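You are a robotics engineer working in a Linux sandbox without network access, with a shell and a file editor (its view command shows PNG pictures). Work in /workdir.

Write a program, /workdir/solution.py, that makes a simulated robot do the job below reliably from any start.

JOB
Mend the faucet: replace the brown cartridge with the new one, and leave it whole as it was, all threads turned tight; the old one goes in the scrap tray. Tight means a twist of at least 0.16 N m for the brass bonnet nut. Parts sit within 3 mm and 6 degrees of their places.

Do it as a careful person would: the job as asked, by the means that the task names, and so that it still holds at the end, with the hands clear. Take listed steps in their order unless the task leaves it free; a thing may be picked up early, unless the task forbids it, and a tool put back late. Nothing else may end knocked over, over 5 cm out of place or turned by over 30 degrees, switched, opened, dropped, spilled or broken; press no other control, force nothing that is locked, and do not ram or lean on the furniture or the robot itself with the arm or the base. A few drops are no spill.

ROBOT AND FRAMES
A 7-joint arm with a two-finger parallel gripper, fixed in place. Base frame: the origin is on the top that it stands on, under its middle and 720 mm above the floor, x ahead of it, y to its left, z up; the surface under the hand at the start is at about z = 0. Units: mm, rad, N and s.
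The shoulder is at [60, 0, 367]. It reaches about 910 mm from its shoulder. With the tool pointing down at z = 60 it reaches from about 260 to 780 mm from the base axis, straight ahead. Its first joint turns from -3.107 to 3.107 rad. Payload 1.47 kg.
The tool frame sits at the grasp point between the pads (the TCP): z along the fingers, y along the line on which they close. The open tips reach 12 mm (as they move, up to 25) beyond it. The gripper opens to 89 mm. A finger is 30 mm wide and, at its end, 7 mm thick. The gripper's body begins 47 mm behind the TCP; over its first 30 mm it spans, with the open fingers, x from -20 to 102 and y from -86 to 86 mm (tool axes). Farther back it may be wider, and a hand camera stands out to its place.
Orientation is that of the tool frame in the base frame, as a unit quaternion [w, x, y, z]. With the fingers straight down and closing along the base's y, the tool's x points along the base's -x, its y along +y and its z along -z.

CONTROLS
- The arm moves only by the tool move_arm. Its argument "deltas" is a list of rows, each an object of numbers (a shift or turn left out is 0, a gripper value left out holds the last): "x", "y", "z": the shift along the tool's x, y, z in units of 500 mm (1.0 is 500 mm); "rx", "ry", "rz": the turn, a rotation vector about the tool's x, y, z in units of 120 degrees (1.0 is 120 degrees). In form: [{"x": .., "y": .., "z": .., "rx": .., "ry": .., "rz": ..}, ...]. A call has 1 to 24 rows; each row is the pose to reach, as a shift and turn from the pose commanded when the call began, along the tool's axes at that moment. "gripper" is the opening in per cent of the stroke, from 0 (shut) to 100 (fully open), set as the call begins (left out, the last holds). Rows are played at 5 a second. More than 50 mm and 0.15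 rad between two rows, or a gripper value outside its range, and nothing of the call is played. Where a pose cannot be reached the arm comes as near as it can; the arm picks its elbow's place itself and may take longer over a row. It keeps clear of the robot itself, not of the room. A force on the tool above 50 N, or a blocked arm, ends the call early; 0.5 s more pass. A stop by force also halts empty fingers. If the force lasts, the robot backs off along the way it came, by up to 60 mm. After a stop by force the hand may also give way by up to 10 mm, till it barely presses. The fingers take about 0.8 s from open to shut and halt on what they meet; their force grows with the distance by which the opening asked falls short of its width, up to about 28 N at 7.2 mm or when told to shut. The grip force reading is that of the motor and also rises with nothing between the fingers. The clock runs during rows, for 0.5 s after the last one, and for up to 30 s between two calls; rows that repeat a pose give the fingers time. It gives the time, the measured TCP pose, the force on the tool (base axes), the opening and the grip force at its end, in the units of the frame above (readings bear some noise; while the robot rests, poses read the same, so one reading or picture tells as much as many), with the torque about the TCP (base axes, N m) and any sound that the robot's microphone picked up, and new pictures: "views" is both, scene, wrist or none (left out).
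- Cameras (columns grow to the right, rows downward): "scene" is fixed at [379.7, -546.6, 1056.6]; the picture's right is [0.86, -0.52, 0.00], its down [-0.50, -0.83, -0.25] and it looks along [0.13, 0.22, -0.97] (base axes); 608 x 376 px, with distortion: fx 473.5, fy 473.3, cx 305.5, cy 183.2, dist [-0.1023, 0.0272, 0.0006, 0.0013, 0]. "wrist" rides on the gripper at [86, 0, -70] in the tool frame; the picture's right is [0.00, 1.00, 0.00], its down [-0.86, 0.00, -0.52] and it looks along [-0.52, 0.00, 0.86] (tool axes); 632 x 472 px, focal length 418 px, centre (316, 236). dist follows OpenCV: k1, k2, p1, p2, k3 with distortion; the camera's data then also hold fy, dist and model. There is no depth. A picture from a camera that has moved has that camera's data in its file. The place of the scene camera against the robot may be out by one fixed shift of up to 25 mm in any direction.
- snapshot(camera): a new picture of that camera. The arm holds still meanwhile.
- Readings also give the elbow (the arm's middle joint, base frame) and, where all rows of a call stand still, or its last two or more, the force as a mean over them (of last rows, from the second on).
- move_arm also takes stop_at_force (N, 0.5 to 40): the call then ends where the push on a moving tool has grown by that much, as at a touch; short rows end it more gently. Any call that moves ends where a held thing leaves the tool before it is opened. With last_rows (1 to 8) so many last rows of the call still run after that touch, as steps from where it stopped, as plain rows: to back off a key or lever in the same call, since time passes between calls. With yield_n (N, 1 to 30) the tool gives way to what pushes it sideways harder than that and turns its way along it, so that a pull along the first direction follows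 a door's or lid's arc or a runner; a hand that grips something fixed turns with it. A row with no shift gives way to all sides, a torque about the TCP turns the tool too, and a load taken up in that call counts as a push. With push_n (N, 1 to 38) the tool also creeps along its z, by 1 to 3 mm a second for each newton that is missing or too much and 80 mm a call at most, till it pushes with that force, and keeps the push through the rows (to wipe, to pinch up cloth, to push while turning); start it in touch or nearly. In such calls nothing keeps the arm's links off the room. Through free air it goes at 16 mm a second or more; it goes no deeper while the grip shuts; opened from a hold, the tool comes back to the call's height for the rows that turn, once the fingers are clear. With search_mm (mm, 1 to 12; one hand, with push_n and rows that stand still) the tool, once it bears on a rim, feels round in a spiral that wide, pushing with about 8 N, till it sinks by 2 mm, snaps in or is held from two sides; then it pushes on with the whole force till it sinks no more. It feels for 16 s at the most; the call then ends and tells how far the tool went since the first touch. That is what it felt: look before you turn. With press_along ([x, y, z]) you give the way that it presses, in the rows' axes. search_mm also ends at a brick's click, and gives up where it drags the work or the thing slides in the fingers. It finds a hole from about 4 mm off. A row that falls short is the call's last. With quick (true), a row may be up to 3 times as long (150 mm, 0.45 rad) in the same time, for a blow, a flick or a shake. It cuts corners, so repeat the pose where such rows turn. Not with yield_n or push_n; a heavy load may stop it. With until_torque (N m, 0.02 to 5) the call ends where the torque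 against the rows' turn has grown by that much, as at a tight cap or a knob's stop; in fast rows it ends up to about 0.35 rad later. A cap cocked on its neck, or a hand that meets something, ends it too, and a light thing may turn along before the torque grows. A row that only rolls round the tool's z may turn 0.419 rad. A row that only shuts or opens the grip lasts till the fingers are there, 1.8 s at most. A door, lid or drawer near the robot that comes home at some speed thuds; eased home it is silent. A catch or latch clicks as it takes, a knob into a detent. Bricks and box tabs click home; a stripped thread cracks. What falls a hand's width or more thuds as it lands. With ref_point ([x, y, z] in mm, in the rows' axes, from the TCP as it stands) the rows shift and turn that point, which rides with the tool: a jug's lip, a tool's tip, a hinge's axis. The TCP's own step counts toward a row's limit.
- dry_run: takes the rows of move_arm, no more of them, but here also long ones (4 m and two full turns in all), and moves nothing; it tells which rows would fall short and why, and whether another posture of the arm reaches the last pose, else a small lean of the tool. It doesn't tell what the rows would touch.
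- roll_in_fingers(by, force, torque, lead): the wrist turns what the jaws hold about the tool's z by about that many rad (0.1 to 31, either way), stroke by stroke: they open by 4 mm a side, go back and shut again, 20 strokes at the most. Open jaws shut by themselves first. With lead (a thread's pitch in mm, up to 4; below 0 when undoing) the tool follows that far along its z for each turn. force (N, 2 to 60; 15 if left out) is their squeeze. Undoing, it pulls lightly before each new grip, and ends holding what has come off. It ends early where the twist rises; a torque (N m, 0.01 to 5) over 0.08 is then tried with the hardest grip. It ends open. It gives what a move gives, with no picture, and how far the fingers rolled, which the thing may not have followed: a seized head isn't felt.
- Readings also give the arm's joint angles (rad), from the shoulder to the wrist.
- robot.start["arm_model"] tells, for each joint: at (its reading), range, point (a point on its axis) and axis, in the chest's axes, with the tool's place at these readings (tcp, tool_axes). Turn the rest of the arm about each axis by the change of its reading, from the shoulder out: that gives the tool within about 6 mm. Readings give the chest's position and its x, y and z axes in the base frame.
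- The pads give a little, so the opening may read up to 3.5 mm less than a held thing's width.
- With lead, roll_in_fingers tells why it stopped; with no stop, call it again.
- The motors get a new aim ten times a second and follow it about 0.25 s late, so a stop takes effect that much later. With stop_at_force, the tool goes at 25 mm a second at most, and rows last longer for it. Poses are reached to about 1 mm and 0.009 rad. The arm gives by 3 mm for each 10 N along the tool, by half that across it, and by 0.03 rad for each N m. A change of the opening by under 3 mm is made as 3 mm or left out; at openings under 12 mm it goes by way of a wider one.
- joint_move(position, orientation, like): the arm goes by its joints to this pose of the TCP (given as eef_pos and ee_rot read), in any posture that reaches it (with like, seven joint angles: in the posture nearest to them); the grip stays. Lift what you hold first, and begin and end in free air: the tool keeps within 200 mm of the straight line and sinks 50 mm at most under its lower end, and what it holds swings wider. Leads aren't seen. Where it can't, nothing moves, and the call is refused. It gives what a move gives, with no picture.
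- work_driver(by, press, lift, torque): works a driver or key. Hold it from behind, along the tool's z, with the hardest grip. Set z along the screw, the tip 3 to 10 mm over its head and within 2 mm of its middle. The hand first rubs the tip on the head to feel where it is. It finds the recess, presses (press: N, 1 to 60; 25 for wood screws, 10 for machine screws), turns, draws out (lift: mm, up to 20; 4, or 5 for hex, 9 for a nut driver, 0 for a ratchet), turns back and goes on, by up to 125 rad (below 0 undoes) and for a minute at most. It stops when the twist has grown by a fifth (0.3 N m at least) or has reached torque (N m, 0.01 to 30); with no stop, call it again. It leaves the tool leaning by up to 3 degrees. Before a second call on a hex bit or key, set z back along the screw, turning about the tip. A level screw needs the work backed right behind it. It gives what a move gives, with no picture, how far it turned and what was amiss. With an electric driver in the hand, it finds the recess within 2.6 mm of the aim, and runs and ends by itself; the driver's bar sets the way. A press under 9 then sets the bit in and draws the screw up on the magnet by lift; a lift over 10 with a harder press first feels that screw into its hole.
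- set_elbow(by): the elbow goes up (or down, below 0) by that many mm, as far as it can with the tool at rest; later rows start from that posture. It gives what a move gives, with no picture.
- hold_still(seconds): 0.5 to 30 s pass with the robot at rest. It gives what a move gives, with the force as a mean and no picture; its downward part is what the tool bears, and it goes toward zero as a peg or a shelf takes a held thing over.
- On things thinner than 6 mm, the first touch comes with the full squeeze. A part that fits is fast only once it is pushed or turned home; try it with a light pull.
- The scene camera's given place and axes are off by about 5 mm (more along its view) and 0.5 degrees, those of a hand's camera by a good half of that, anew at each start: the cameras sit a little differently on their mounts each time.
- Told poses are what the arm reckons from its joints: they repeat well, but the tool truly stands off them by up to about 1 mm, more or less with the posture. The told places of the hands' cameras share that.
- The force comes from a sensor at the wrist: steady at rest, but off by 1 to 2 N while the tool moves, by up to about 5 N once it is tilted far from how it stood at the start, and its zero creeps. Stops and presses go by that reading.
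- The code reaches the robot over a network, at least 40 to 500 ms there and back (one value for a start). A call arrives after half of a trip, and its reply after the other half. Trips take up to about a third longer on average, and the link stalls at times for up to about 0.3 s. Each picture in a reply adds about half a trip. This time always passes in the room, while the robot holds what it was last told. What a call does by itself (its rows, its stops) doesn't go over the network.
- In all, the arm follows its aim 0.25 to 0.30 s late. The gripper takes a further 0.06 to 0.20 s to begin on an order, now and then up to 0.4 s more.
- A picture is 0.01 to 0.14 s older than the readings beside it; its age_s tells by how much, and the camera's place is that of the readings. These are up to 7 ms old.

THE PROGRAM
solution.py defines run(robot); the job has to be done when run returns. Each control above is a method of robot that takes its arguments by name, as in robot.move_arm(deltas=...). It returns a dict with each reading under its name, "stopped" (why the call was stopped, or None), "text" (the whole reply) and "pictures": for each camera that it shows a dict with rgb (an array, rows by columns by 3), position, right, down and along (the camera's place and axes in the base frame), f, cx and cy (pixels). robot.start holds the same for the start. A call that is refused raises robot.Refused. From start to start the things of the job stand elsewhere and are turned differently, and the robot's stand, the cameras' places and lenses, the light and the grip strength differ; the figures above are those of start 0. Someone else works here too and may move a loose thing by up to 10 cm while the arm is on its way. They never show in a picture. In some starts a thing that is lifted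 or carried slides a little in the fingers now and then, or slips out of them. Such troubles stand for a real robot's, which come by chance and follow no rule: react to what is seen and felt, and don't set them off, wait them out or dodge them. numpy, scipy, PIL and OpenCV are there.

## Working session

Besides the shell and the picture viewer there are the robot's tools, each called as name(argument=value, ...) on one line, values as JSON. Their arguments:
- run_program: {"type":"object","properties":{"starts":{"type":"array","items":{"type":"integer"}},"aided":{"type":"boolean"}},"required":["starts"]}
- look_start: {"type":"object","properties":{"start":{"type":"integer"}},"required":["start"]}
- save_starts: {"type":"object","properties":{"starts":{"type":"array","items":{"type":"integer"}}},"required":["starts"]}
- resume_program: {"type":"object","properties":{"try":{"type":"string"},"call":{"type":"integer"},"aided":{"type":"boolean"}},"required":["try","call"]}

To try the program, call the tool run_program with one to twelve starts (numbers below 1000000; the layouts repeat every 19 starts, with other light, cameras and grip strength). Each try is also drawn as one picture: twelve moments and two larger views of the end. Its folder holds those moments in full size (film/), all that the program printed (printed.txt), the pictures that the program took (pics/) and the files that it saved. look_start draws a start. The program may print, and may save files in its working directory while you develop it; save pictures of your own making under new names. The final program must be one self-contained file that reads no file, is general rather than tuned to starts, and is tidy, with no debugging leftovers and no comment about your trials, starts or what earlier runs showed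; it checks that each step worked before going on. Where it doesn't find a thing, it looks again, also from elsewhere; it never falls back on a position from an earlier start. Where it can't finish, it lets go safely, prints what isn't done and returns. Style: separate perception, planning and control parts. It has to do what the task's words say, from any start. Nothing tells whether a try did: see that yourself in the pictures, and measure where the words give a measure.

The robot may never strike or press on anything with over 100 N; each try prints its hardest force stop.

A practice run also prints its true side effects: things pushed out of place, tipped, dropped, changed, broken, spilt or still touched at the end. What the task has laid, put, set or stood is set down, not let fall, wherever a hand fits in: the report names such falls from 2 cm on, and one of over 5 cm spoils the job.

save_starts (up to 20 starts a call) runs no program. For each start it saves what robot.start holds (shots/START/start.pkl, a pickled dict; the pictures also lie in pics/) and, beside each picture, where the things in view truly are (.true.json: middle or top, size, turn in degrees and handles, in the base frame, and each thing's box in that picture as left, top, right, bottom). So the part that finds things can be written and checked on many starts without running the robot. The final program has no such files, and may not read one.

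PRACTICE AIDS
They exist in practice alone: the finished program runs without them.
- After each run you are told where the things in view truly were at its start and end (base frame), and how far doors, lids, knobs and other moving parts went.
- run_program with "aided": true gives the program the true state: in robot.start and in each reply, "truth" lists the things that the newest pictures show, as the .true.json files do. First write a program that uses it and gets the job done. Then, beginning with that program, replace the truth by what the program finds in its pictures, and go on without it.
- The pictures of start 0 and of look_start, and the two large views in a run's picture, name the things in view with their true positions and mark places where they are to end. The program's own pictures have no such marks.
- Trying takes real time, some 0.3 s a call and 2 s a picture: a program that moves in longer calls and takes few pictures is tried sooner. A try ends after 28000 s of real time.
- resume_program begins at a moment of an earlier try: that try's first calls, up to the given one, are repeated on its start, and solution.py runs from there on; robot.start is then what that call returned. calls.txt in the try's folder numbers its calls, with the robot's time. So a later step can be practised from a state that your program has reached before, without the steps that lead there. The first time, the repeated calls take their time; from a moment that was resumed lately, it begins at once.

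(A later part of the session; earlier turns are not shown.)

```bash
cd /workdir/dev; cat p6_job.py
```

```text
# ======================================================================================
# Control: the job
# ======================================================================================

THREAD_LEAD = 1.5
TIGHTENING_TORQUE = 0.25
DOME_PRESS_OPENING = 18.0
SEATED_WITHIN = {NEW: 14.0, WASHER: 6.0, NUT: 6.5, RING: 6.0, DOME: 4.5, LEVER: 4.0}    # before it is pressed or turned


class Repair(Handler):
    """The steps of the job. Each one checks its result and raises Mishap if that is wrong."""

    scrapped = False        # whether the hand has dealt with the old cartridge in the tray

    def survey(self):
        """Find the mat, the faucet, the tray and the new cartridge."""
        mat = find_mat([View(self.robot.snapshot(camera="scene")["pictures"]["scene"])])
        if mat is None:
            mat = find_mat(list(self.overviews([SHOULDER[:2] + 520.0 * toward(turn) for turn in np.arange(-1.8, 1.81, 0.6)])))
        need(mat, "the mat is not to be seen")
        views, plate, tray = [], None, None
        for across in (0.0, 70.0, -70.0):
            stations = [mat.place([across, along]) for along in (-260.0, 0.0, 260.0)]
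            views += self.overviews(sorted(stations, key=lambda station: -radius(station)))
            mat = find_mat(views, mat.middle, 90.0, 4.0) or mat
            plate, tray = find_plate(views, mat), find_tray(views, mat.middle, 450.0)
            if plate and tray:
                break
        self.bench = Bench(mat, need(plate, "the faucet is not to be seen"), need(tray, "the tray is not to be seen"))
        self.last_seen[NEW] = max((mat.place([0.0, along]) for along in (-300.0, 300.0)), key=radius)
        for view in views:
            pose = search(NEW, view, self.bench)
            if pose:
                self.bench.loose[NEW] = pose
                break

    def calibrate(self):
        """Learn how the wrist camera truly sits, by looking at the faucet from several sides."""
        bench, arm = self.bench, self.arm
        sightings, error = [], math.inf
        poses = [viewpoint(bench.axis)] + [(at(bench.axis, z), hand_axes(bearing(bench.axis) + turn)) for turn, z in
                                           ((0.0, 300.0), (-1.6, 240.0), (0.0, 236.0), (1.6, 240.0), (0.8, 265.0), (-0.8, 265.0))]
        for pose in filter(None, poses):
            self.cross(*pose)
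            sighting = sight_marks(arm.look(), bench.plate)
            if sighting:
                sightings.append(sighting)
                arm.mounting, bench.plate, error = calibrate(sightings, bench.plate)
                if error > 2.5 or len(sightings) >= 5:
                    break
        if len(sightings) < 3 or error > 2.5:
            arm.mounting = np.zeros(6)
            self.find_faucet()
            raise Mishap("the views of the faucet disagree")
        bench.choose_facing()

    def take_off(self, part):
        """Grip the uppermost part on the faucet, free it and lift it clear."""
        bench = self.bench
        view = self.visit(part.opening)
        seat = bench.seat(part)
        pose, score = find_on_axis(part, seat, view, 0.0, 3.0)
        if part in self.last_seen:
            lodged, better = find_on_axis(part, seat, view, 45.0, 4.0)
            if better > score + 0.1 and lodged.foot[2] > seat.foot[2] + 3.0:
                pose, score = lodged, better
        elif part is NUT and score > 0.55 and apart(pose.foot, bench.plate.middle) < 1.5:
            bench.axis_on_plate = bench.plate.local(pose.foot)
        if score < 0.3 or part is DOME and pose.foot[2] < seat.foot[2] + 3.0:
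            pose = seat
        self.close_on(part, pose, square_grip(part, standing(pose.foot, pose.foot[2]), bench.work_heading))
        if part is NUT:
            self.unscrew()
        self.draw_out()

    def unscrew(self):
        arm, bench = self.arm, self.bench
        self.part = None
        bench.stack.append(NUT)
        harder = {}
        for _ in range(5):
            arm.roll(by=-30.0, force=30.0, lead=-THREAD_LEAD, **harder)
            off, harder = "come off" in arm.stopped, {"torque": 0.6} if arm.stopped else {}
            if off or self.follows_pull():
                foot = arm.place[2] - tip_reach(NUT.grip_width) - NUT.tip_height
                pose = standing(arm.place, foot, heading_and_lean(arm.axes)[0])
                self.part, self.held, self.gripped = NUT, pose.within(arm.axes, arm.place), arm.opening
                self.forget(NUT)
                return
        raise Mishap("it does not come off its thread")

    def follows_pull(self):
        """Grip the nut and pull lightly; tells whether it came along, and else lets go of it."""
        arm = self.arm
        arm.unwind()
        arm.jaws(0.0)
        need(arm.opening > NUT.grip_width - 3.0, "it is not between the fingers")
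        start = arm.aim.copy()
        if sum(itertools.islice(arm.strain(1.5, 6.0), 6)) > 7.0:
            return True
        arm.shift(start - arm.aim, step=3.0)
        arm.jaws(NUT.opening)
        return False

    def draw_out(self):
        """Pull the held part up in short steps until nothing holds it, then lift it off the faucet."""
        arm, part = self.arm, self.part
        start, gone = arm.aim.copy(), 0.0
        for gained in arm.strain(1.8, 38.0):
            gone += gained
            self.check_hold()
            if gone > 2.0 and abs(arm.force[2]) < 3.5 or gone > 24.0:
                break
        if abs(arm.force[2]) >= 3.5:
            arm.shift(start - arm.aim, step=3.0)
            self.release()
            self.bench.stack.append(part)
            raise Mishap("it does not come loose")
        self.rise()
        if abs(self.follow(arm.look())) > 0.0:
            self.rise()

    def lay_aside(self, part):
        """Get a part off the faucet, or out of the hand, and onto the mat."""
        if part in self.bench.stack:
            self.take_off(part)
        elif self.part:
            self.withdraw()
        if self.part:
            self.park()

    def withdraw(self):
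        if apart(self.carried.foot, self.bench.axis) < 15.0 and self.carried.foot[2] < STEM_Z:
            self.draw_out()
        else:
            self.rise()

    def scrap(self, part):
        """Set the old cartridge down in the tray. If it has fallen in, that is done anew where the hand has room."""
        bench = self.bench
        if bench.in_tray(part):
            grip = bench.choose_grip(part, bench.loose[part])
            if self.scrapped or grip is None or not grip.clear:
                return
            self.scrapped = True
        if part in bench.stack:
            self.take_off(part)
        elif self.part:
            self.withdraw()
        else:
            self.pick(part)
        for _ in range(3):
            self.cross(*need(bench.choose_tray_spot(self.held), "the tray is out of reach"))
            view = self.arm.look()
            self.follow(view)
            place, axes = need(bench.choose_tray_spot(self.held), "the tray is out of reach")
            if shows_tray(view.past(self.load), bench.tray):
                self.set_down(place, axes, TRAY_FLOOR_Z)
                self.scrapped = need(bench.in_tray(part), "it is not in the tray")
                return
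            self.find_tray()
        raise Mishap("the tray's place stays unclear")

    def take_up(self, part):
        """Get a part into the hand upright, setting it down and gripping it anew as often as that needs."""
        if part not in self.bench.stack and part not in self.bench.loose and self.part is None:
            self.locate(part)
        for _ in range(5):
            self.lay_aside(part)
            if self.pick(part):
                return
        raise Mishap("it cannot be gripped squarely")

    def install(self, part):
        """Put a part on the faucet and make it fast."""
        self.take_up(part)
        self.fit(part)
        if part is NEW:
            self.press_cartridge()
        if part is NUT:
            self.tighten()
        else:
            self.release()
            self.bench.stack.append(part)
        self.rise()
        if part is DOME:
            self.press_dome()
        self.inspect(part)

    def fit(self, part):
        """Bring the held part over the faucet and lower it onto its seat."""
        bench = self.bench
        slide = self.follow(self.visit())
        need(part is not NEW or abs(slide) < 2.2, "it has slid in the fingers")
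        axes = hand_axes(bench.work_heading, upright_lean(self.held))
        if part is LEVER:
            axes = spin(wrap(bench.plate.heading - heading_of(axes @ self.held.front)) * UP) @ axes
        stem = bench.stem_at(STEM_Z if part is LEVER else NECK_Z)
        target = bench.axis if part in (NEW, NUT, DOME) else stem
        above = at(stem if part is NUT else target, (COLLAR_Z if part is NEW else STEM_Z) + 7.0) - axes @ self.held.foot
        self.go((at(above, max(above[2], self.arm.aim[2])), axes), (above, axes))
        if part is NUT:
            self.thread(stem, part.seat_z + 10.3, part.seat_z + 9.0)
        need(self.thread(target, part.seat_z + SEATED_WITHIN[part], part.seat_z - 5.0), "it finds no seat")

    def thread(self, target, level, bottom):
        """Lower the held part over a place till its foot is under `level`; where it stands on a rim, try beside.

        Tells whether it then bears on something.
        """
        arm = self.arm
        offset = arm.aim_axes @ self.held.foot
        centre, aside, lift, misses, rim = target - offset[:2], np.zeros(2), 0.0, [], math.inf
        for _ in range(22):
            way = at(centre + aside - arm.aim[:2], 0.0)
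            if lift or np.linalg.norm(way) > 0.4:
                arm.play([(arm.aim + lift * UP + share * way, arm.aim_axes) for share in (0.0, 0.5, 1.0)])
            touched = arm.sink(bottom - offset[2], 2.0, 7.0 if self.part is NEW else 3.0)
            self.check_hold()
            foot = arm.place[2] + offset[2]
            if foot < level:
                return touched
            if foot < rim - 3.0:
                misses, rim = [], foot
            misses.append((aside, arm.place[:2] - centre))
            aside, lift = next_peck(misses), 2.0
        raise Mishap("it does not go on")

    def press_cartridge(self):
        """Push it home with the finger tips on its shoulder."""
        arm = self.arm
        home = NEW.seat_z + CARTRIDGE.tubes[0][3] + tip_reach(NEW.grip_width)
        for gained in arm.strain(-1.6, 37.0):
            if arm.place[2] < home + 2.0 and gained < 0.4 and arm.force[2] > 18.0:
                break
        depth = arm.place[2]
        arm.relax()
        self.check_hold()
        need(depth < home + 2.5, "it does not go home")

    def tighten(self):
        arm, turned = self.arm, 0.0
        self.part, self.last_seen[NUT] = None, self.carried.foot
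        self.bench.stack.append(NUT)
        for _ in range(4):
            turned += arm.roll(by=31.0, force=30.0, lead=THREAD_LEAD, torque=TIGHTENING_TORQUE)
            if arm.stopped:
                break
        need("torque asked" in arm.stopped, "it does not draw tight")
        need(turned > 10.0, "it binds before it is down")

    def press_dome(self):
        """Click the dome home with the finger tips on its top, on either side of the stem."""
        arm = self.arm
        home = DOME.seat_z + DOME.height + tip_reach(DOME_PRESS_OPENING)
        self.visit(DOME_PRESS_OPENING)
        arm.sink(home + 8.0, 4.8) or arm.sink(home - 3.0, 2.0)
        need(abs(arm.place[2] - home) < 4.0, "it is not down on its seat")
        touch = arm.aim.copy()
        clicked = any(arm.heard for _ in arm.strain(-2.0, 34.0))
        depth = arm.place[2]
        arm.shift(touch - arm.aim, step=3.0)
        self.rise()
        need(clicked or depth < home, "it does not click home")

    def inspect(self, part):
        """See that a part is on its seat, and how the stem stands for the next one."""
        bench = self.bench
        view = self.visit(NUT.opening)
        pose, score = find_on_axis(part, bench.seat(part), view, 0.0, 4.0)
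        if score < 0.2:
            self.forget(part)
            raise Mishap("it is not seen on its seat")
        if part is LEVER:
            need(abs(wrap(heading_of(pose.front) - bench.plate.heading)) < math.radians(2.0), "it does not point along the spout")
            return
        covered = COLLAR_Z + 2.0 if part is NEW else part.seat_z + part.height
        stem = find_stem(bench.seat(NEW), view, covered) or bench.seat(NEW)
        bench.stem_on_plate = stem.within(bench.plate.pose.axes, bench.plate.pose.foot)

    def check_tray(self, part):
        """See that the old cartridge is still in the tray, and put it back if not."""
        if self.bench.in_tray(part):
            self.last_seen[part] = self.bench.loose[part].foot
            self.find_tray()
            self.forget(part)
            self.locate(part)
        self.scrap(part)

    def attempt(self, step, part=None):
        """Do a step, with several tries."""
        for count in range(12):
            try:
                if count and part:
                    self.recover(part)
                return step(part) if part else step()
            except Mishap as mishap:
                print(f"{part.name if part else step.__name__}: {mishap}")
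        raise Mishap("no try worked")

    def leave(self):
        """End with empty, open fingers well above everything."""
        arm, part = self.arm, self.part
        if part:
            with suppress(Mishap, self.robot.Refused):
                self.recover(part)
                self.lay_aside(part)
        with suppress(Mishap, self.robot.Refused):
            if self.part:
                arm.sink(MAT_Z, 4.0)
        with suppress(Mishap, self.robot.Refused):
            arm.jaws(min(arm.opening + 12.0, FULL_OPENING))
            arm.lift(340.0)


def run(robot):
    repair = Repair(robot)
    steps = [("find the things", repair.survey, None), ("measure the faucet's place", repair.calibrate, None)]
    steps += [(f"take the {part.name} off", repair.lay_aside, part) for part in (LEVER, DOME, RING, NUT, WASHER)]
    steps += [("put the old cartridge in the tray", repair.scrap, OLD)]
    steps += [(f"fit the {part.name}", repair.install, part) for part in (NEW, WASHER, NUT, RING, DOME, LEVER)]
    steps += [("see that the old cartridge is still in the tray", repair.check_tray, OLD)]
    try:
        while steps:
            repair.attempt(*steps[0][1:])
            steps.pop(0)
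        print("The faucet is mended.")
    except (Mishap, robot.Refused) as trouble:
        print(f"Stopped ({trouble}). Not done: " + "; ".join(name for name, _, _ in steps) + ".")
    repair.leave()
```

```bash
cd /workdir/dev; cat p3_plan.py
```

```text
# ======================================================================================
# Planning: poses of the hand
# ======================================================================================

CLEAR_Z = 105.0         # above every loose thing, wherever it may stand
HOVER_Z = 236.0         # the TCP's height for looking at the faucet
OVERVIEW = 430.0        # the camera's distance for a wide look
BACK_LEAN = -0.6        # from this lean, the hand can tip a fallen part up by a quarter turn
STEEP_LEAN = 0.85       # beyond this, the hand must point to a side, or the wrist flips over


def hand_points(opening):
    """Points on the outside of the hand, in the tool frame."""
    tip, half = tip_reach(opening), opening / 2
    points = [[x, side * (half + out), z] for side in (-1, 1) for x in (-15, 0, 15)
              for out, z in ((0, tip), (7, tip), (0, tip - 18), (11, tip - 18), (22, tip - 35), (32, -35), (40, -50))]
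    points += [[x, y, -50] for x in (-22, 0, 22) for y in (-40, -20, 0, 20, 40)]
    points += [[x, y, z] for x in (45, 65, 85, 105) for y in (-45, -22, 0, 22, 45) for z in (-47, -85)]
    points += [[118, y, z] for y in (-45, 0, 45) for z in (-75, -120)]
    points += [[50 * math.cos(a), 62 * math.sin(a), z] for z in (-85, -130, -180, -240, -300) for a in np.arange(12) * math.pi / 6]
    return np.array(points, float)


def stretch(place, axes):
    """The distance from the shoulder to the wrist at this pose of the TCP."""
    finger = axes[:, 2]
    knee = place - HAND_LENGTH * finger
    outward = at(toward(bearing(knee)), 0)
    return np.linalg.norm(knee - 76.0 * unit(outward - finger * (outward @ finger)) - SHOULDER)


def cramped(place, axes):
    """Whether the wrist would come too near the robot's own body."""
    return radius(place - HAND_LENGTH * axes[:, 2]) < 215.0


def slant(axes):
    """The fingers' angle from straight down."""
    return math.acos(min(-axes[2, 2], 1.0))


def steep(axes):
    return slant(axes) > STEEP_LEAN


def twist(place, axes):
    """How far the hand is turned from its most natural heading."""
    return abs(wrap(heading_and_lean(axes)[0] - bearing(place)))


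def reachable(place, axes):
    return stretch(place, axes) < FULL_STRETCH and not cramped(place, axes) and twist(place, axes) < ROLL_LIMIT


def drawn_in(place, axes):
    """The pose, brought toward the robot as far as its reach demands."""
    while stretch(place, axes) > FULL_STRETCH + 2.0 and radius(place) > 400.0:
        place = place - at(2.0 * toward(bearing(place)), 0.0)
    return place, axes


def headings(xy, step, span):
    """Headings of the hand at a place, the most natural first."""
    count = int(span / step + 1e-6)
    return [bearing(xy) + step * i for i in sorted(range(-count, count + 1), key=abs)]


def viewpoint(xy):
    """TCP and axes for a wide look at a place on the mat, or None if there is no such pose."""
    for lean in (TOP_DOWN_LEAN, 0.3, 0.75, 0.0, 0.95):
        for heading in headings(xy, 0.5, 1.5):
            axes = hand_axes(heading, lean)
            place = at(xy, MAT_Z) - axes @ (CAMERA_PLACE + OVERVIEW * CAMERA_SIGHT)
            if reachable(place, axes):
                return at(place, max(place[2], 320.0)), axes
    return None


@dataclass
class Grip:
    place: np.ndarray
    axes: np.ndarray
    width: float
    square: bool = False    # as fitting the part needs it
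    clear: bool = False     # whether the hand has room for it


def grip_on(tip, axes, width, square=False):
    return Grip(tip - tip_reach(width) * axes[:, 2], axes, width, square)


def square_grip(part, pose, heading):
    """Straight from above on a standing part."""
    return grip_on(pose.point(part.tip_height), hand_axes(heading), part.grip_width, True)


def loose_grip(part, pose, axes):
    """A grip with the hand at any slant, which will do for moving a part."""
    middle = pose.point(part.height / 2)
    if abs(axes[:, 1] @ pose.up) > 0.7:
        return grip_on(middle + 7.0 * UP, axes, part.height)
    floor = middle[2] - (part.width if pose.quarters == 1 else part.height) / 2
    corner = math.copysign(FINGER_HALF, axes[2, 0]) * axes[:, 0]        # from a tip's lower corner to its middle
    if part in (RING, WASHER):
        return grip_on(at(middle, floor + 1.0) + corner, axes, part.width)
    if part is LEVER and pose.quarters == 2:
        return grip_on(pose.point(10.5), axes, part.width)
    tip = pose.point(min(23.7, 0.62 * part.height)) + 10.0 * axes[:, 2]
    sunk = floor + 1.5 + corner[2] + (part.opening / 2 + 7.0) * abs(axes[2, 1]) - tip[2]
    return grip_on(tip + max(sunk, 0.0) * axes[:, 2] / axes[2, 2], axes, part.width)


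def arm_grips(pose):
    """Grips on the lever's arm."""
    for out, turn, lean in itertools.product((38.0, 60.0), (0.0, math.pi), (0.0, 0.35, -0.35)):
        floor = pose.point(LEVER.height / 2)[2] - (LEVER.width if pose.quarters == 1 else LEVER.height) / 2
        tip = at(pose.place([out, 0.0, 18.5]), floor + 1.5 + FINGER_HALF * abs(math.sin(lean)))
        yield grip_on(tip, hand_axes(heading_of(pose.front) + turn, lean), 5.0 if pose.quarters == 1 else 15.4)


def righting_grips(part, pose):
    """The grips from which a fallen part can be tipped up by a quarter turn."""
    along, lean = lengthwise(part, pose), BACK_LEAN
    if part is LEVER:
        choice, lean = [along - math.pi / 2, along + math.pi / 2], -0.3 if pose.quarters == 2 else 0.0
    else:
        choice = headings(pose.foot, 0.2, 2.2) if along is None else [along]
    return [loose_grip(part, pose, hand_axes(heading, lean)) for heading in choice]


def moving_grips(part, pose):
    """All other grips, for a part that is hemmed in or far away."""
    along = lengthwise(part, pose)
    choice = headings(pose.foot, 0.2, 2.4) if along is None else [along, along + math.pi]
    banks = (0.0, 0.3, -0.3) if pose.quarters == 1 else (0.0,)
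    slants = [hand_axes(*angles) for angles in itertools.product(choice, (0.0, 0.3, 0.5, 0.65, 0.8, -0.3, BACK_LEAN), banks)]
    if pose.quarters == 1 and part.height < part.opening:
        slants = [hand_axes(along + math.pi / 2), hand_axes(along - math.pi / 2)] + slants * (part is not LEVER)
    return [loose_grip(part, pose, axes) for axes in slants] + list(arm_grips(pose) if part is LEVER else ())


def upright_lean(held):
    """The hand's lean at which a part, lying at `held` in the tool frame, is upright."""
    return math.atan2(held.up[0], -held.up[2])


def righting_turn(part, held):
    """The turn of the hand, from pointing down, at which a held part comes to rest as upright as can be."""
    if abs(held.up[1]) > 0.7:       # held by its ends: the lever, banked, tips onto its foot when it is let go
        return spin([-math.copysign(1.0, held.up[1]) * (part is LEVER), 0, 0])
    leans = (wrap(upright_lean(held) + k * math.pi / 2) for k in (0, -1, 1, 2))
    return spin([0, next(min(lean, 1.05) for lean in leans if -0.65 < lean < 1.36), 0])


def setting_down(part, held, xy, floor, axes):
    """The place of the TCP at which a held part just touches a level surface, with its middle over `xy`."""
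    pose = held.moved(axes, np.zeros(3))
    lowest = min(pose.foot[2], pose.point(part.height)[2]) - part.width / 2 * math.sin(pose.tilt)
    return at(xy[:2] - pose.point(part.height / 2)[:2], floor - lowest)


def sweep(start, end, step, turn_step, wrist_roll=0.0):
    """Poses along a straight line, with the wrist rolling the way round that its last joint allows."""
    (p0, axes0), (p1, axes1) = start, end
    (h0, lean0), (h1, lean1) = heading_and_lean(axes0), heading_and_lean(axes1)
    turn = wrap(h1 - h0)
    if abs(turn) > 0.05:
        wound = wrap(h0 - bearing(p0) + wrist_roll) - wrist_roll
        turn = wrap(bearing(p1) - bearing(p0)) + wrap(h1 - bearing(p1)) - wound
    askew0, askew1 = (Rotation.from_matrix(hand_axes(*heading_and_lean(axes)).T @ axes).as_rotvec() for axes in (axes0, axes1))
    angle = math.hypot(turn, lean1 - lean0) + np.linalg.norm(askew1 - askew0)
    count = max(1, math.ceil(max(np.linalg.norm(p1 - p0) / step, angle / turn_step)))
    return [(p0 + (p1 - p0) * t, hand_axes(h0 + turn * t, lean0 + (lean1 - lean0) * t) @ spin(askew0 + (askew1 - askew0) * t))
            for t in np.linspace(0, 1, count + 1)]


def legs(start, goals, step, turn_step, wrist_roll):
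    """The poses on the way to each of several goals in turn."""
    for goal in goals:
        if np.linalg.norm(goal[0] - start[0]) > 0.3 or not np.allclose(goal[1], start[1], atol=0.006):
            yield sweep(start, goal, step, turn_step, wrist_roll)[1:]
            if abs(wrap(heading_and_lean(goal[1])[0] - heading_and_lean(start[1])[0])) > 0.05:
                wrist_roll = 0.0
            start = goal


def route(start, end, wrist_roll):
    """Goals that lead from one pose to another: straight, or with the hand upright where a lean would hinder the arm."""
    way = sweep(start, end, 20.0, 0.2, wrist_roll)
    if len(way) < 4 or not any(cramped(place, axes) or steep(axes) for place, axes in way):
        return [end]
    return [(place, hand_axes(heading_and_lean(axes)[0])) for place, axes in (start, end)] + [end]


def next_peck(misses):
    """Where to try for a hole next, from the (aimed, reached) offsets at which the part stood on a rim."""
    cells = level_grid(4.0, 0.25)[:, :2]
    belief = (1 + ((cells / [1.3, 0.9]) ** 2).sum(axis=1)) ** -2.0
    for miss in misses:
        for offset, doubt in zip(miss, (0.3, 0.85)):
            belief *= 1 - doubt * np.exp(-(np.linalg.norm(cells - offset, axis=1) / 0.65) ** 4)
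    chance = np.exp(-0.5 * (np.linalg.norm(cells[:, None] - cells, axis=2) / 0.5) ** 2) @ belief
    return cells[chance.argmax()]


# ======================================================================================
# Planning: what stands where
# ======================================================================================

def footprint(part, pose):
    top = max(pose.foot[2], pose.point(part.height)[2]) + part.width / 2 * math.sin(pose.tilt)
    blocks = [bar(pose.foot, pose.point(part.height), part.width / 2, top)]
    if part is LEVER:
        blocks.append(bar(pose.foot, pose.foot + pose.front * (LEVER_LENGTH - 8), 11.0, top))
    return blocks


class Bench:
    """The known places of all things, and the poses of the hand that keep clear of them."""

    def __init__(self, mat, plate, tray):
        self.mat = mat                  # its heading points away from the instruction card
        self.plate = plate              # its heading points along the spout
        self.tray = tray
        self.stack = [OLD, WASHER, NUT, RING, DOME, LEVER]
        self.loose = {}                 # part: the pose in which it rests
        self.doubted = []               # places where a close look did not show the part expected
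        self.bumps = []                 # blocks for things that were felt and not seen
        self.axis_on_plate = np.zeros(2)
        self.stem_on_plate = standing((0, 0), 0.0)
        self.facing = 0.0               # the hand's heading at the faucet, against the spout's

    @property
    def axis(self):
        return self.plate.place(self.axis_on_plate)

    @property
    def work_heading(self):
        return self.plate.heading + self.facing

    def choose_facing(self):
        self.facing = 0.0 if abs(wrap(self.plate.heading - bearing(self.axis))) < 1.8 else math.pi

    def seat(self, part):
        return standing(self.axis, part.seat_z, self.plate.heading)

    def stem_at(self, z):
        stem = self.stem_on_plate.moved(self.plate.pose.axes, self.plate.pose.foot)
        return stem.point((z - stem.foot[2]) / stem.up[2])[:2]

    def floor(self, xy):
        """The height of the surface at a place."""
        for slab, z in ((self.plate, PLATE_TOP_Z), (self.tray, TRAY_FLOOR_Z), (self.mat, MAT_Z)):
            if slab.outside(xy) < 0:
                return z
        return 0.0

    def astride(self, part, pose):
        """Whether a part lies across the edge of a surface."""
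        return len({self.floor(point) for point in np.vstack(pose.place(part.boxes))[::6]}) > 1

    def faucet(self):
        blocks = [post(self.axis, 28.0, COLLAR_Z), bar(self.axis, self.axis + 108.0 * toward(self.plate.heading), 13.0, 92.0)]
        return blocks + [block for part in self.stack for block in footprint(part, self.seat(part))]

    def strewn(self, but=None):
        return [block for part, pose in self.loose.items() if part is not but for block in footprint(part, pose)]

    def obstacles(self, but=None):
        """Blocks around all things but one part; if that lies in the tray, the tray counts by its walls alone."""
        tray = [self.tray]
        if self.in_tray(but):
            corners = self.tray.corners(3.0)
            tray = [bar(a, b, 8.0, TRAY_RIM_Z) for a, b in zip(corners, np.roll(corners, 1, axis=0))]
        return [self.plate] + tray + self.faucet() + self.strewn(but) + self.bumps

    def in_tray(self, part):
        return part in self.loose and self.tray.outside(self.loose[part].point(0.32 * part.height)) < -10.0

    def may_show(self, part, point, eye):
        """Whether a place is on the table, free for a part, and not hidden by the faucet."""
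        sight = point + np.arange(0.0, 200.0, 5.0)[:, None] * unit(eye - point)
        return (self.mat.outside(point) < 110.0 and self.surround_gap(at(point, 0.0)) > -25.0
                and all(block.gap(sight).min() > 0 for block in self.faucet())
                and all(block.outside(point) > 0 for block in self.strewn(part))
                and sum(apart(point, place) < 12.0 for place in self.doubted) < 2)

    def surround_gap(self, points):
        """Distance to the leaning card behind the mat and to whatever stands beyond its far end."""
        local = self.mat.local(points)
        behind = -local[..., 0] - MAT_HALF[0] - 12.0
        card = np.maximum(points[..., 2] * 0.454 - behind * 0.891, points[..., 2] - 268.0)
        far = -np.sign(self.mat.local(SHOULDER)[1]) * local[..., 1] - MAT_HALF[1]
        rim = np.maximum(5.0 - far, points[..., 2] - 62.0)
        heap = np.maximum(35.0 - far, points[..., 2] - 120.0)
        return np.minimum(card, np.minimum(rim, heap))

    def gap(self, points, blocks):
        return float(min(self.surround_gap(points).min(), *(block.gap(points).min() for block in blocks)))

    def clear_height(self, poses, points):
        """The lowest TCP height at which points of the tool frame are above everything, at all these poses."""
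        swept = np.vstack([points @ axes.T + at(place, 0) for place, axes in poses])
        blocks, height = self.obstacles(), CLEAR_Z - swept[:, 2].min()
        while height < 420.0 and self.gap(swept + height * UP, blocks) < 12.0:
            height += 5.0
        return height

    def useful_grips(self, part, pose):
        """The grips that bring a loose part nearer to being fitted."""
        if pose.quarters:
            return righting_grips(part, pose) if part is not OLD else []
        choice = [heading_of(pose.front) + self.facing] if part is LEVER else headings(pose.foot, 0.2, 2.2)
        return [square_grip(part, pose, heading) for heading in choice]

    def choose_grip(self, part, pose):
        """The best grip on a loose part by its use and by the room that the hand has, or None if it is out of reach."""
        blocks, hand, options = self.obstacles(part), hand_points(part.opening), []
        for grips, worth in ((self.useful_grips(part, pose), 50.0), (moving_grips(part, pose), 0.0)):
            for grip in grips:
                if reachable(grip.place, grip.axes):
                    room = min(self.gap(hand @ grip.axes.T + grip.place, blocks), 20.0)
                    merit = room + 3.0 * min(room - 3.0, 0) - 2.0 * twist(grip.place, grip.axes) - 20.0 * slant(grip.axes)
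                    options.append((merit + worth * (room > 3.0), replace(grip, clear=room > 3.0)))
        return max(options, key=lambda option: option[0])[1] if options else None

    def choose_spot(self, part, held, near):
        """TCP and axes for setting a held part down on a free place of the mat, as upright as can be; or None."""
        turn, blocks = righting_turn(part, held), self.obstacles(part)
        spots = self.mat.place(grid([1, 0, 0], [0, 1, 0], (105, 345), 15.0)[:, :2])
        free = np.min([block.outside(spots) for block in blocks], axis=0) - part.width / 2
        near_table_edge = np.maximum(self.mat.local(spots)[:, 0] - 30.0, 0)
        cost = np.linalg.norm(spots - near[:2], axis=1) + 8.0 * np.maximum(55.0 - free, 0) + 0.8 * near_table_edge
        hand = hand_points(part.opening)
        best = (math.inf, None)
        for i in np.argsort(cost):
            if cost[i] > best[0]:
                break
            if free[i] < 15.0 or not 275.0 < radius(spots[i]) < 660.0:
                continue
            for heading in headings(spots[i], 0.4, 2.0):
                axes = hand_axes(heading) @ turn
                if steep(axes) and abs(wrap(heading_of(axes[:, 2]) - bearing(spots[i]))) < 1.1:
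                    continue
                place = setting_down(part, held, spots[i], MAT_Z, axes)
                pose = held.moved(axes, place)
                next_grips = self.useful_grips(part, pose) or [Grip(place, axes, 0.0)]
                again = min(next_grips, key=lambda grip: twist(grip.place, grip.axes))
                if (reachable(place, axes) and reachable(again.place, again.axes)
                        and self.mat.outside(pose.place(part.boxes)).max() < -10.0):
                    points = np.vstack([hand @ axes.T + place, hand @ again.axes.T + again.place, *pose.place(part.boxes)])
                    room = self.gap(points, blocks)
                    total = cost[i] + 25.0 * max(28.0 - room, 0) + 10.0 * twist(place, axes)
                    if room > 5.0 and total < best[0]:
                        best = (total, (place, axes))
        return best[1]

    def choose_tray_spot(self, held):
        """TCP and axes for setting the old cartridge down in the tray, or None if that is out of reach."""
        level = (upright_lean(held) + 0.6) % (math.pi / 2) - 0.6
        lying = abs(level - upright_lean(held)) > 1.0
        blocks, hand, options = self.faucet() + self.strewn(OLD), hand_points(OLD.opening), []
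        along = [self.tray.heading, self.tray.heading + math.pi]
        for more, inward in ((0.0, 0.0), (0.0, 15.0), (0.15, 15.0), (0.3, 10.0), (0.45, 0.0), (0.6, 0.0)):
            xy = self.tray.middle - inward * toward(bearing(self.tray.middle))
            for heading in along if lying else headings(xy, 0.4, 1.6):
                axes = hand_axes(heading, level + more)
                place = setting_down(OLD, held, xy, TRAY_FLOOR_Z, axes)
                if reachable(place, axes):
                    room = min(self.gap(hand @ axes.T + place, blocks), 20.0)
                    options.append((room - 2.0 * twist(place, axes) - 40.0 * more - 0.1 * inward, place, axes))
        return max(options, key=lambda option: option[0])[1:] if options else None
```

```bash
cd /workdir/dev; cat p2a_view.py p2b_bench.py
```

```text
# ======================================================================================
# Perception: pictures
# ======================================================================================

def sample(image, pixels):
    """Interpolated values of an image at pixel places of any shape."""
    flat = np.asarray(pixels, np.float32).reshape(-1, 2)
    padded = np.zeros((-(-len(flat) // 1024) * 1024, 2), np.float32)
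    padded[:len(flat)] = flat
    values = cv2.remap(image, padded.reshape(-1, 1024, 2), None, cv2.INTER_LINEAR, borderMode=cv2.BORDER_REPLICATE)
    return values.reshape(len(padded), -1)[:len(flat)].reshape(pixels.shape[:-1] + image.shape[2:])


def finger_boxes(opening):
    """Opposite corners of boxes around the fingers, in the tool frame."""
    tip = tip_reach(opening)
    return np.array([[[-wide, side * (opening / 2 + 0.3), -70.0], [wide, side * (opening / 2 + out), ahead]]
                     for side in (-1, 1) for out, ahead, wide in ((10.0, tip + 1.5, 17.0), (45.0, tip - 14.0, 20.0))])


class View:
    """A picture, its camera and, for the wrist camera, the hand that may block the sight."""

    def __init__(self, picture, hand=None, mounting=np.zeros(6)):
        self.rgb = np.asarray(picture["rgb"], np.float32)
        self.told_place = np.array(picture["position"], float)
        self.told_axes = np.column_stack([picture["right"], picture["down"], picture["along"]])
        self.focal = np.array([picture["f"], picture.get("fy", picture["f"])], float)
        self.centre = np.array([picture["cx"], picture["cy"]], float)
        self.distortion = picture.get("dist")
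        self.size = np.array(self.rgb.shape[1::-1])
        self.hand = hand
        self.blinds = [(Pose(*hand[:2]), box) for box in finger_boxes(hand[2])] if hand else []
        self.mount(mounting)

    def past(self, boxes, frame=None):
        """The same view less what some boxes hide. Their corners count in `frame`, or else in the tool frame."""
        view = copy.copy(self)
        view.blinds = self.blinds + [(frame or Pose(*self.hand[:2]), box) for box in boxes]
        return view

    def without_rims(self, slabs):
        """The same view with the upper and lower edges of some known slabs wiped out."""
        view, keep = copy.copy(self), np.ones(self.rgb.shape[:2], np.float32)
        for slab, z in ((slab, z) for slab in slabs for z in (MAT_Z + 2.0, slab.top)):
            pixels = self.project(np.array([at(corner, z) for corner in slab.corners(-1.5)])).round().astype(np.int32)
            cv2.polylines(keep, [pixels], True, 0.0, int(np.clip(7.0 * self.scale(at(slab.middle, z)), 3, 25)))
        view.grain = self.grain * keep[..., None]
        return view

    def mount(self, mounting):
        """Correct the told camera pose by a shift and a turn in the camera's own axes."""
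        self.place = self.told_place + self.told_axes @ mounting[:3]
        self.axes = self.told_axes @ spin(mounting[3:])

    def project(self, points):
        local = (points - self.place) @ self.axes
        flat = local[..., :2] / np.maximum(local[..., 2:], 1.0)
        if self.distortion is not None:
            k1, k2, p1, p2, k3 = self.distortion
            x, y = np.clip(flat[..., 0], -1.5, 1.5), np.clip(flat[..., 1], -1.5, 1.5)
            r2 = x * x + y * y
            gain = 1 + r2 * (k1 + r2 * (k2 + r2 * k3))
            flat = np.stack([x * gain + 2 * p1 * x * y + p2 * (r2 + 2 * x * x),
                             y * gain + 2 * p2 * x * y + p1 * (r2 + 2 * y * y)], axis=-1)
        return flat * self.focal + self.centre

    def on_level(self, pixel, z):
        """The point at a height that a pixel of the wrist camera shows."""
        ray = self.axes @ np.append((np.asarray(pixel) - self.centre) / self.focal, 1.0)
        return self.place + ray * (z - self.place[2]) / min(ray[2], -0.05)

    def scale(self, point):
        """Pixels per mm at a point."""
        return self.focal[0] / max((point - self.place) @ self.axes[:, 2], 1.0)

    def shows(self, points):
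        pixels = self.project(points)
        seen = np.all((pixels > 3) & (pixels < self.size - 4), axis=-1) & ((points - self.place) @ self.axes[:, 2] > 20)
        for frame, box in self.blinds:
            eye, rays = (self.place - frame.foot) @ frame.axes, (points - self.place) @ frame.axes
            rays = np.where(np.abs(rays) < 1e-6, 1e-6, rays)
            a, b = (box.min(axis=0) - eye) / rays, (box.max(axis=0) - eye) / rays
            enter, leave = np.minimum(a, b).max(axis=-1), np.maximum(a, b).min(axis=-1)
            seen &= ~((enter < leave) & (enter < 1.0))
        return seen

    @cached_property
    def tones(self):
        """Logarithms of the colours, in which shade is a mere offset."""
        return np.log(cv2.GaussianBlur(self.rgb, (0, 0), 0.7) + 14.0)

    @cached_property
    def hues(self):
        """Red and blue against green."""
        return np.ascontiguousarray(self.tones[..., [0, 2]] - self.tones[..., [1]])

    @cached_property
    def slopes(self):
        """Gradients of brightness and hue along columns and rows, in units of a clear edge."""
        smooth = cv2.GaussianBlur(self.rgb, (0, 0), 0.7)
        grey = smooth.mean(axis=2)
        layers = np.dstack([grey, 1.5 * cv2.GaussianBlur(smooth[..., [0, 2]] - smooth[..., [1]], (0, 0), 0.6)])
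        level = cv2.GaussianBlur(grey, (0, 0), 6.0)[..., None] + 25.0
        gx, gy = (cv2.Sobel(layers, cv2.CV_32F, dx, 1 - dx) / (8 * level) for dx in (1, 0))
        clear = 0.010 + 2.0 * float(np.median(np.sqrt((gx * gx + gy * gy).sum(axis=2))))
        return gx / clear, gy / clear

    @cached_property
    def grain(self):
        """The direction of the edges as a double-angle vector, whose length nears 1 on a clear edge."""
        gx, gy = self.slopes
        xx, yy, xy = (gx * gx).sum(axis=2), (gy * gy).sum(axis=2), (gx * gy).sum(axis=2)
        return np.dstack([xx - yy, 2 * xy]) / (xx + yy + 1.0)[..., None]

    def normals(self, points, tangents):
        along = unit(self.project(points + 0.2 * tangents) - self.project(points))
        return np.stack([-along[..., 1], along[..., 0]], axis=-1)

    def agreement(self, pixels, normals):
        """Near 1 where the picture has an edge with that normal, near 0 on plain ground or in clutter."""
        x, y = normals[..., 0], normals[..., 1]
        return (sample(self.grain, pixels) * np.stack([x * x - y * y, 2 * x * y], axis=-1)).sum(axis=-1)

    def nearest_edges(self, pixels, normals, reach):
        """For each pixel the way along its normal to the likeliest edge, and a weight for that."""
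        steps = np.arange(-reach - 1.0, reach + 1.01, 0.5)
        line = pixels[:, None] + steps[:, None] * normals[:, None]
        gx, gy = (sample(slope, line) for slope in self.slopes)
        strength = np.linalg.norm(gx * normals[:, None, :1] + gy * normals[:, None, 1:], axis=-1)
        before, here, after = strength[:, :-4], strength[:, 2:-2], strength[:, 4:]
        peak = (here >= strength[:, 1:-3]) & (here >= strength[:, 3:-1])
        merit = peak * here / (here + 2.0) * np.exp(-0.5 * (steps[2:-2] / reach) ** 2)
        row, best = np.arange(len(pixels)), merit.argmax(axis=1)
        a, b, c = before[row, best], here[row, best], after[row, best]
        offsets = steps[2:-2][best] + np.clip(0.5 * (c - a) / np.maximum(2 * b - a - c, 1e-3), -0.5, 0.5)
        weights = np.maximum(self.agreement(pixels + offsets[:, None] * normals, normals), 0) * (merit[row, best] > 0)
        return offsets, weights


# ======================================================================================
# Perception: the mat, the faucet's plate and the tray
# ======================================================================================

def level_map(views, z, middle, extent, step):
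    """The colours on a level square around a point, as a list of (tones, seen) for each view."""
    ticks = np.arange(-extent, extent + 1e-6, step)
    x, y = np.meshgrid(middle[0] + ticks, middle[1] + ticks)
    points = np.dstack([x, y, np.full_like(x, z)])
    return [(sample(view.tones, view.project(points)), view.shows(points)) for view in views]


def best_rectangle(views, evidence, z, half, middle, reach, step, band):
    """The rectangle near `middle` with the most evidence inside and the least around it: (slab, score)."""
    layers = level_map(views, z, middle, step * math.ceil((reach + np.linalg.norm(half + band)) / step), step)
    votes = sum(np.clip(evidence(tones), -1, 1) * seen for tones, seen in layers)
    votes = (votes / np.maximum(sum(seen.astype(int) for _, seen in layers), 1)).astype(np.float32)
    centre = (len(votes) - 1) / 2
    inner, outer = (tuple(2 * int(round(h / step)) + 1 for h in half + more) for more in (0.0, band))
    allowed = (np.hypot(*(np.indices(votes.shape) - centre)) * step <= reach).astype(np.uint8)
    best = (None, -math.inf)
    for degrees in np.arange(0.0, 180.0, 2.0):
        turned = cv2.warpAffine(votes, cv2.getRotationMatrix2D((centre, centre), degrees, 1.0), votes.shape)
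        within, around = (cv2.boxFilter(turned, -1, size, normalize=False, borderType=cv2.BORDER_CONSTANT)
                          for size in (inner, outer))
        score = (within / np.prod(inner) - (around - within) / (np.prod(outer) - np.prod(inner))) / 2
        _, top, _, cell = cv2.minMaxLoc(score, allowed)
        if top > best[1]:
            slab = Slab(np.array(middle[:2], float), math.radians(degrees), half, z)
            slab.middle = slab.place((np.array(cell) - centre) * step)
            best = (slab, top)
    return best


def coolness(tones):
    return tones[..., 2] - tones[..., 0]


def yellowness(tones):
    return tones[..., 1] - tones[..., 2]


def find_mat(views, near=SHOULDER, reach=680.0, step=8.0):
    """The blue-grey mat on the warm table top, with its heading pointing away from the robot's side."""
    tries = [best_rectangle(views, lambda tones: (coolness(tones) - limit) / 0.1, MAT_Z, MAT_HALF, near, reach, step, 32.0)
             for limit in (-0.3, -0.2, -0.1, 0.0, 0.1)]
    mat, score = max(tries, key=lambda pair: pair[1])
    if score < 0.45:
        return None
    if mat.local(SHOULDER)[0] > 0:
        mat.heading = wrap(mat.heading + math.pi)
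    pose = refine(MAT, mat.pose, views, [4, 4, 0, 0, 0, 0.02], reaches=(8.0, 6.0, 4.0))
    return mat.at_pose(pose)


def find_tray(views, near, reach):
    tray, score = best_rectangle(views, lambda tones: (yellowness(tones) - 0.75) / 0.15,
                                 TRAY_RIM_Z - 4.0, TRAY_HALF, near, reach, 3.0, 15.0)
    tray.top = TRAY_RIM_Z
    return tray if score > 0.55 else None


def shows_tray(view, tray):
    """Whether the picture is yellow along the inside of the tray's rim, and not along its outside."""
    shares = []
    for corners in (tray.corners(-14.0), tray.corners(14.0)):
        loop = np.array([at(xy, TRAY_RIM_Z) for xy in np.vstack(np.linspace(corners, np.roll(corners, 1, axis=0), 14))])
        loop = loop[view.shows(loop)]
        if len(loop) < 8:
            return False
        shares.append(np.mean(yellowness(sample(view.tones, view.project(loop))) > 0.55))
    return shares[0] > 0.85 and shares[1] < 0.25


def find_plate(views, mat):
    """The marble plate, which is paler than the mat. Its heading may be out by half a turn."""
    points = np.array([at(mat.place(spot[:2]), MAT_Z) for spot in grid([1, 0, 0], [0, 1, 0], MAT_HALF - 30.0, 20.0)])
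    shade = np.median(np.concatenate([sample(view.tones, view.project(points))[view.shows(points), 0] for view in views]))
    plate, score = best_rectangle(
        views, lambda tones: np.minimum(tones[..., 0] - shade - 0.35, 0.6 - yellowness(tones)) / 0.1,
        PLATE_Z, PLATE_HALF, mat.middle, 400.0, 3.0, 15.0)
    return plate if score > 0.4 and mat.outside(plate.middle) < 0 else None


def fit_plate(view, pose, reach, spread):
    """The plate near a pose: (pose, shape of its sharp edges), or None if it is not there.

    Where a side shows as a narrow strip, its lower edge helps to find the plate but is too soft to measure by.
    """
    eye = (view.place - pose.foot) @ pose.axes
    middles = np.mean(PLATE.lines, axis=1)
    slants = (unit(middles) @ eye - np.linalg.norm(middles, axis=1)) / eye[2]
    lines = tuple(np.array(line) - 21.0 * UP * (0.0 < slant < 0.2) for line, slant in zip(PLATE.lines, slants))
    sharp = Shape(lines=tuple(line for line in lines if line[0, 2] == 0.0))
    pose, _ = slide_onto(Shape(lines=lines), pose, view, level_grid(reach, 0.7))
    pose = refine(sharp, pose, [view], spread, reaches=(4.0, 3.0, 2.0, 1.5, 1.5, 1.5))
    return (pose, sharp) if min(match(Shape(lines=lines[first::2]), pose, view) for first in (0, 1)) > 0.5 else None


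def follow_plate(view, plate):
    """The plate's exact place near a known one, or None."""
    found = fit_plate(view.past(FAUCET_BOXES, plate.pose), plate.pose, 7.0, [2, 2, 0, 0, 0, 0.03])
    return found and plate.at_pose(found[0])


def spots(layer, centre, reach, size):
    """Peaks of blobs about `size` pixels in radius, strongest first: (strength, pixel)."""
    peaks = cv2.GaussianBlur(layer, (0, 0), 0.6 * size) - cv2.GaussianBlur(layer, (0, 0), 1.5 * size)
    rows, columns = np.nonzero((peaks >= cv2.dilate(peaks, np.ones((5, 5)))) & (peaks > 0.02))
    found = [(float(peaks[r, c]), np.array([c, r], float)) for r, c in zip(rows, columns)
             if apart((c, r), centre) < reach]
    return sorted(found, key=lambda spot: -spot[0])[:25]


def blob_middle(channel, pixel, size):
    """The centre of a dark dot."""
    for _ in range(3):
        half = int(1.6 * size + 1.5)
        patch = cv2.getRectSubPix(channel, (2 * half + 1, 2 * half + 1), tuple(map(float, pixel)))
        dy, dx = np.indices(patch.shape) - half
        spread = np.hypot(dx, dy)
        dark, light = np.median(patch[spread < 0.5 * size + 0.5]), np.median(patch[np.abs(spread - half + 0.5) < 0.7])
        share = np.clip(2.0 * (light - patch) / max(light - dark, 1.0) - 0.5, 0, 1) * (spread < half - 0.5)
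        pixel = pixel + np.array([(share * dx).sum(), (share * dy).sum()]) / max(share.sum(), 1e-6)
    return pixel


def find_dots(view, near, reach):
    """The pixels of the red and the blue dot on the lever, looked for within `reach` mm of a point."""
    scale, centre = view.scale(near), view.project(near)
    size, red, blue = DOT_RADIUS * scale, view.hues[..., 0], view.hues[..., 1] - view.hues[..., 0]
    pairs = [(min(a, b) + 0.2 * (a + b), p, q)
             for a, p in spots(red, centre, reach * scale, size) for b, q in spots(blue, centre, reach * scale, size)
             if abs(apart(view.on_level(p, near[2]), view.on_level(q, near[2])) - apart(*DOTS)) < 0.8 + 1.2 / scale]
    if not pairs:
        return None
    strength, p, q = max(pairs, key=lambda pair: pair[0])
    if strength < 0.1:
        return None
    green, red = (np.ascontiguousarray(view.rgb[..., i]) for i in (1, 0))
    return np.array([blob_middle(green, p, size), blob_middle(red, q, size)])


@dataclass
class Sighting:
    """The marks that one view shows of the whole faucet."""
    view: View
    dots: np.ndarray        # pixels of the lever's dots
    points: np.ndarray      # points on the plate's edges, in its own frame,
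    pixels: np.ndarray      # where those edges are seen,
    normals: np.ndarray     # and the edges' normals, as long as they are sure


def sight_marks(view, plate):
    """A sighting of the faucet, or None if its marks are not all made out."""
    dots = find_dots(view, at(plate.middle, DOTS_Z), 30.0)
    if dots is None:
        return None
    red, blue = (view.on_level(pixel, DOTS_Z) for pixel in dots)
    heading = plate.heading + math.pi * (plate.local(red)[1] > plate.local(blue)[1])
    pose = standing(plate.middle, PLATE_Z, heading)
    clear = view.past(FAUCET_BOXES, pose).past(LEVER.boxes * [1.1, 1.6, 1.0], standing(plate.middle, LEVER.seat_z, heading))
    found = fit_plate(clear, pose, 12.0, [10, 10, 10, 0.02, 0.02, 0.05])
    if found is None:
        return None
    pose, shape = found
    points, tangents = outline(shape, pose, clear, 10.0)
    pixels, normals = view.project(points), view.normals(points, tangents)
    offsets, weights = view.nearest_edges(pixels, normals, 1.5)
    return Sighting(view, dots, (points - pose.foot) @ pose.axes, pixels + offsets[:, None] * normals, normals * weights[:, None])


def calibrate(sightings, plate):
    """The wrist camera's true mounting, from sightings of the faucet, whose measures are known.

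    Gives the mounting, the plate, heading along the spout, and the worst view's error in pixels.
    """
    dots = np.array([sightings[0].view.on_level(pixel, DOTS_Z) for pixel in sightings[0].dots])
    heading = plate.heading + math.pi * (plate.local(dots[0])[1] > plate.local(dots[1])[1])
    guess = np.concatenate([np.zeros(6), dots.ravel(), plate.middle, [PLATE_Z, heading, 1.0]])
    spread = np.array([3, 3, 5, 0.004, 0.004, 0.004, 20, 20, 0.7, 20, 20, 0.7, 20, 20, 0.5, 0.1, 0.004])

    def errors(x, sighting):
        sighting.view.mount(x[:6])
        edges = sighting.view.project(standing(x[12:14], x[14], x[15]).place(x[16] * sighting.points))
        return ((sighting.view.project(x[6:12].reshape(2, 3)) - sighting.dots).ravel(),
                ((edges - sighting.pixels) * sighting.normals).sum(axis=1))

    def misfit(x):
        pairs = [errors(x, sighting) for sighting in sightings]
        return np.concatenate([(x - guess) / spread] + [np.append(dot / 0.4, edge / 1.2) for dot, edge in pairs])

    x = least_squares(misfit, guess, x_scale=spread, loss="soft_l1", f_scale=1.5).x
    error = max(np.abs(part).mean() for sighting in sightings for part in errors(x, sighting))
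    return x[:6], Slab(x[12:14], wrap(x[15]), PLATE_HALF, PLATE_Z), float(error)
```

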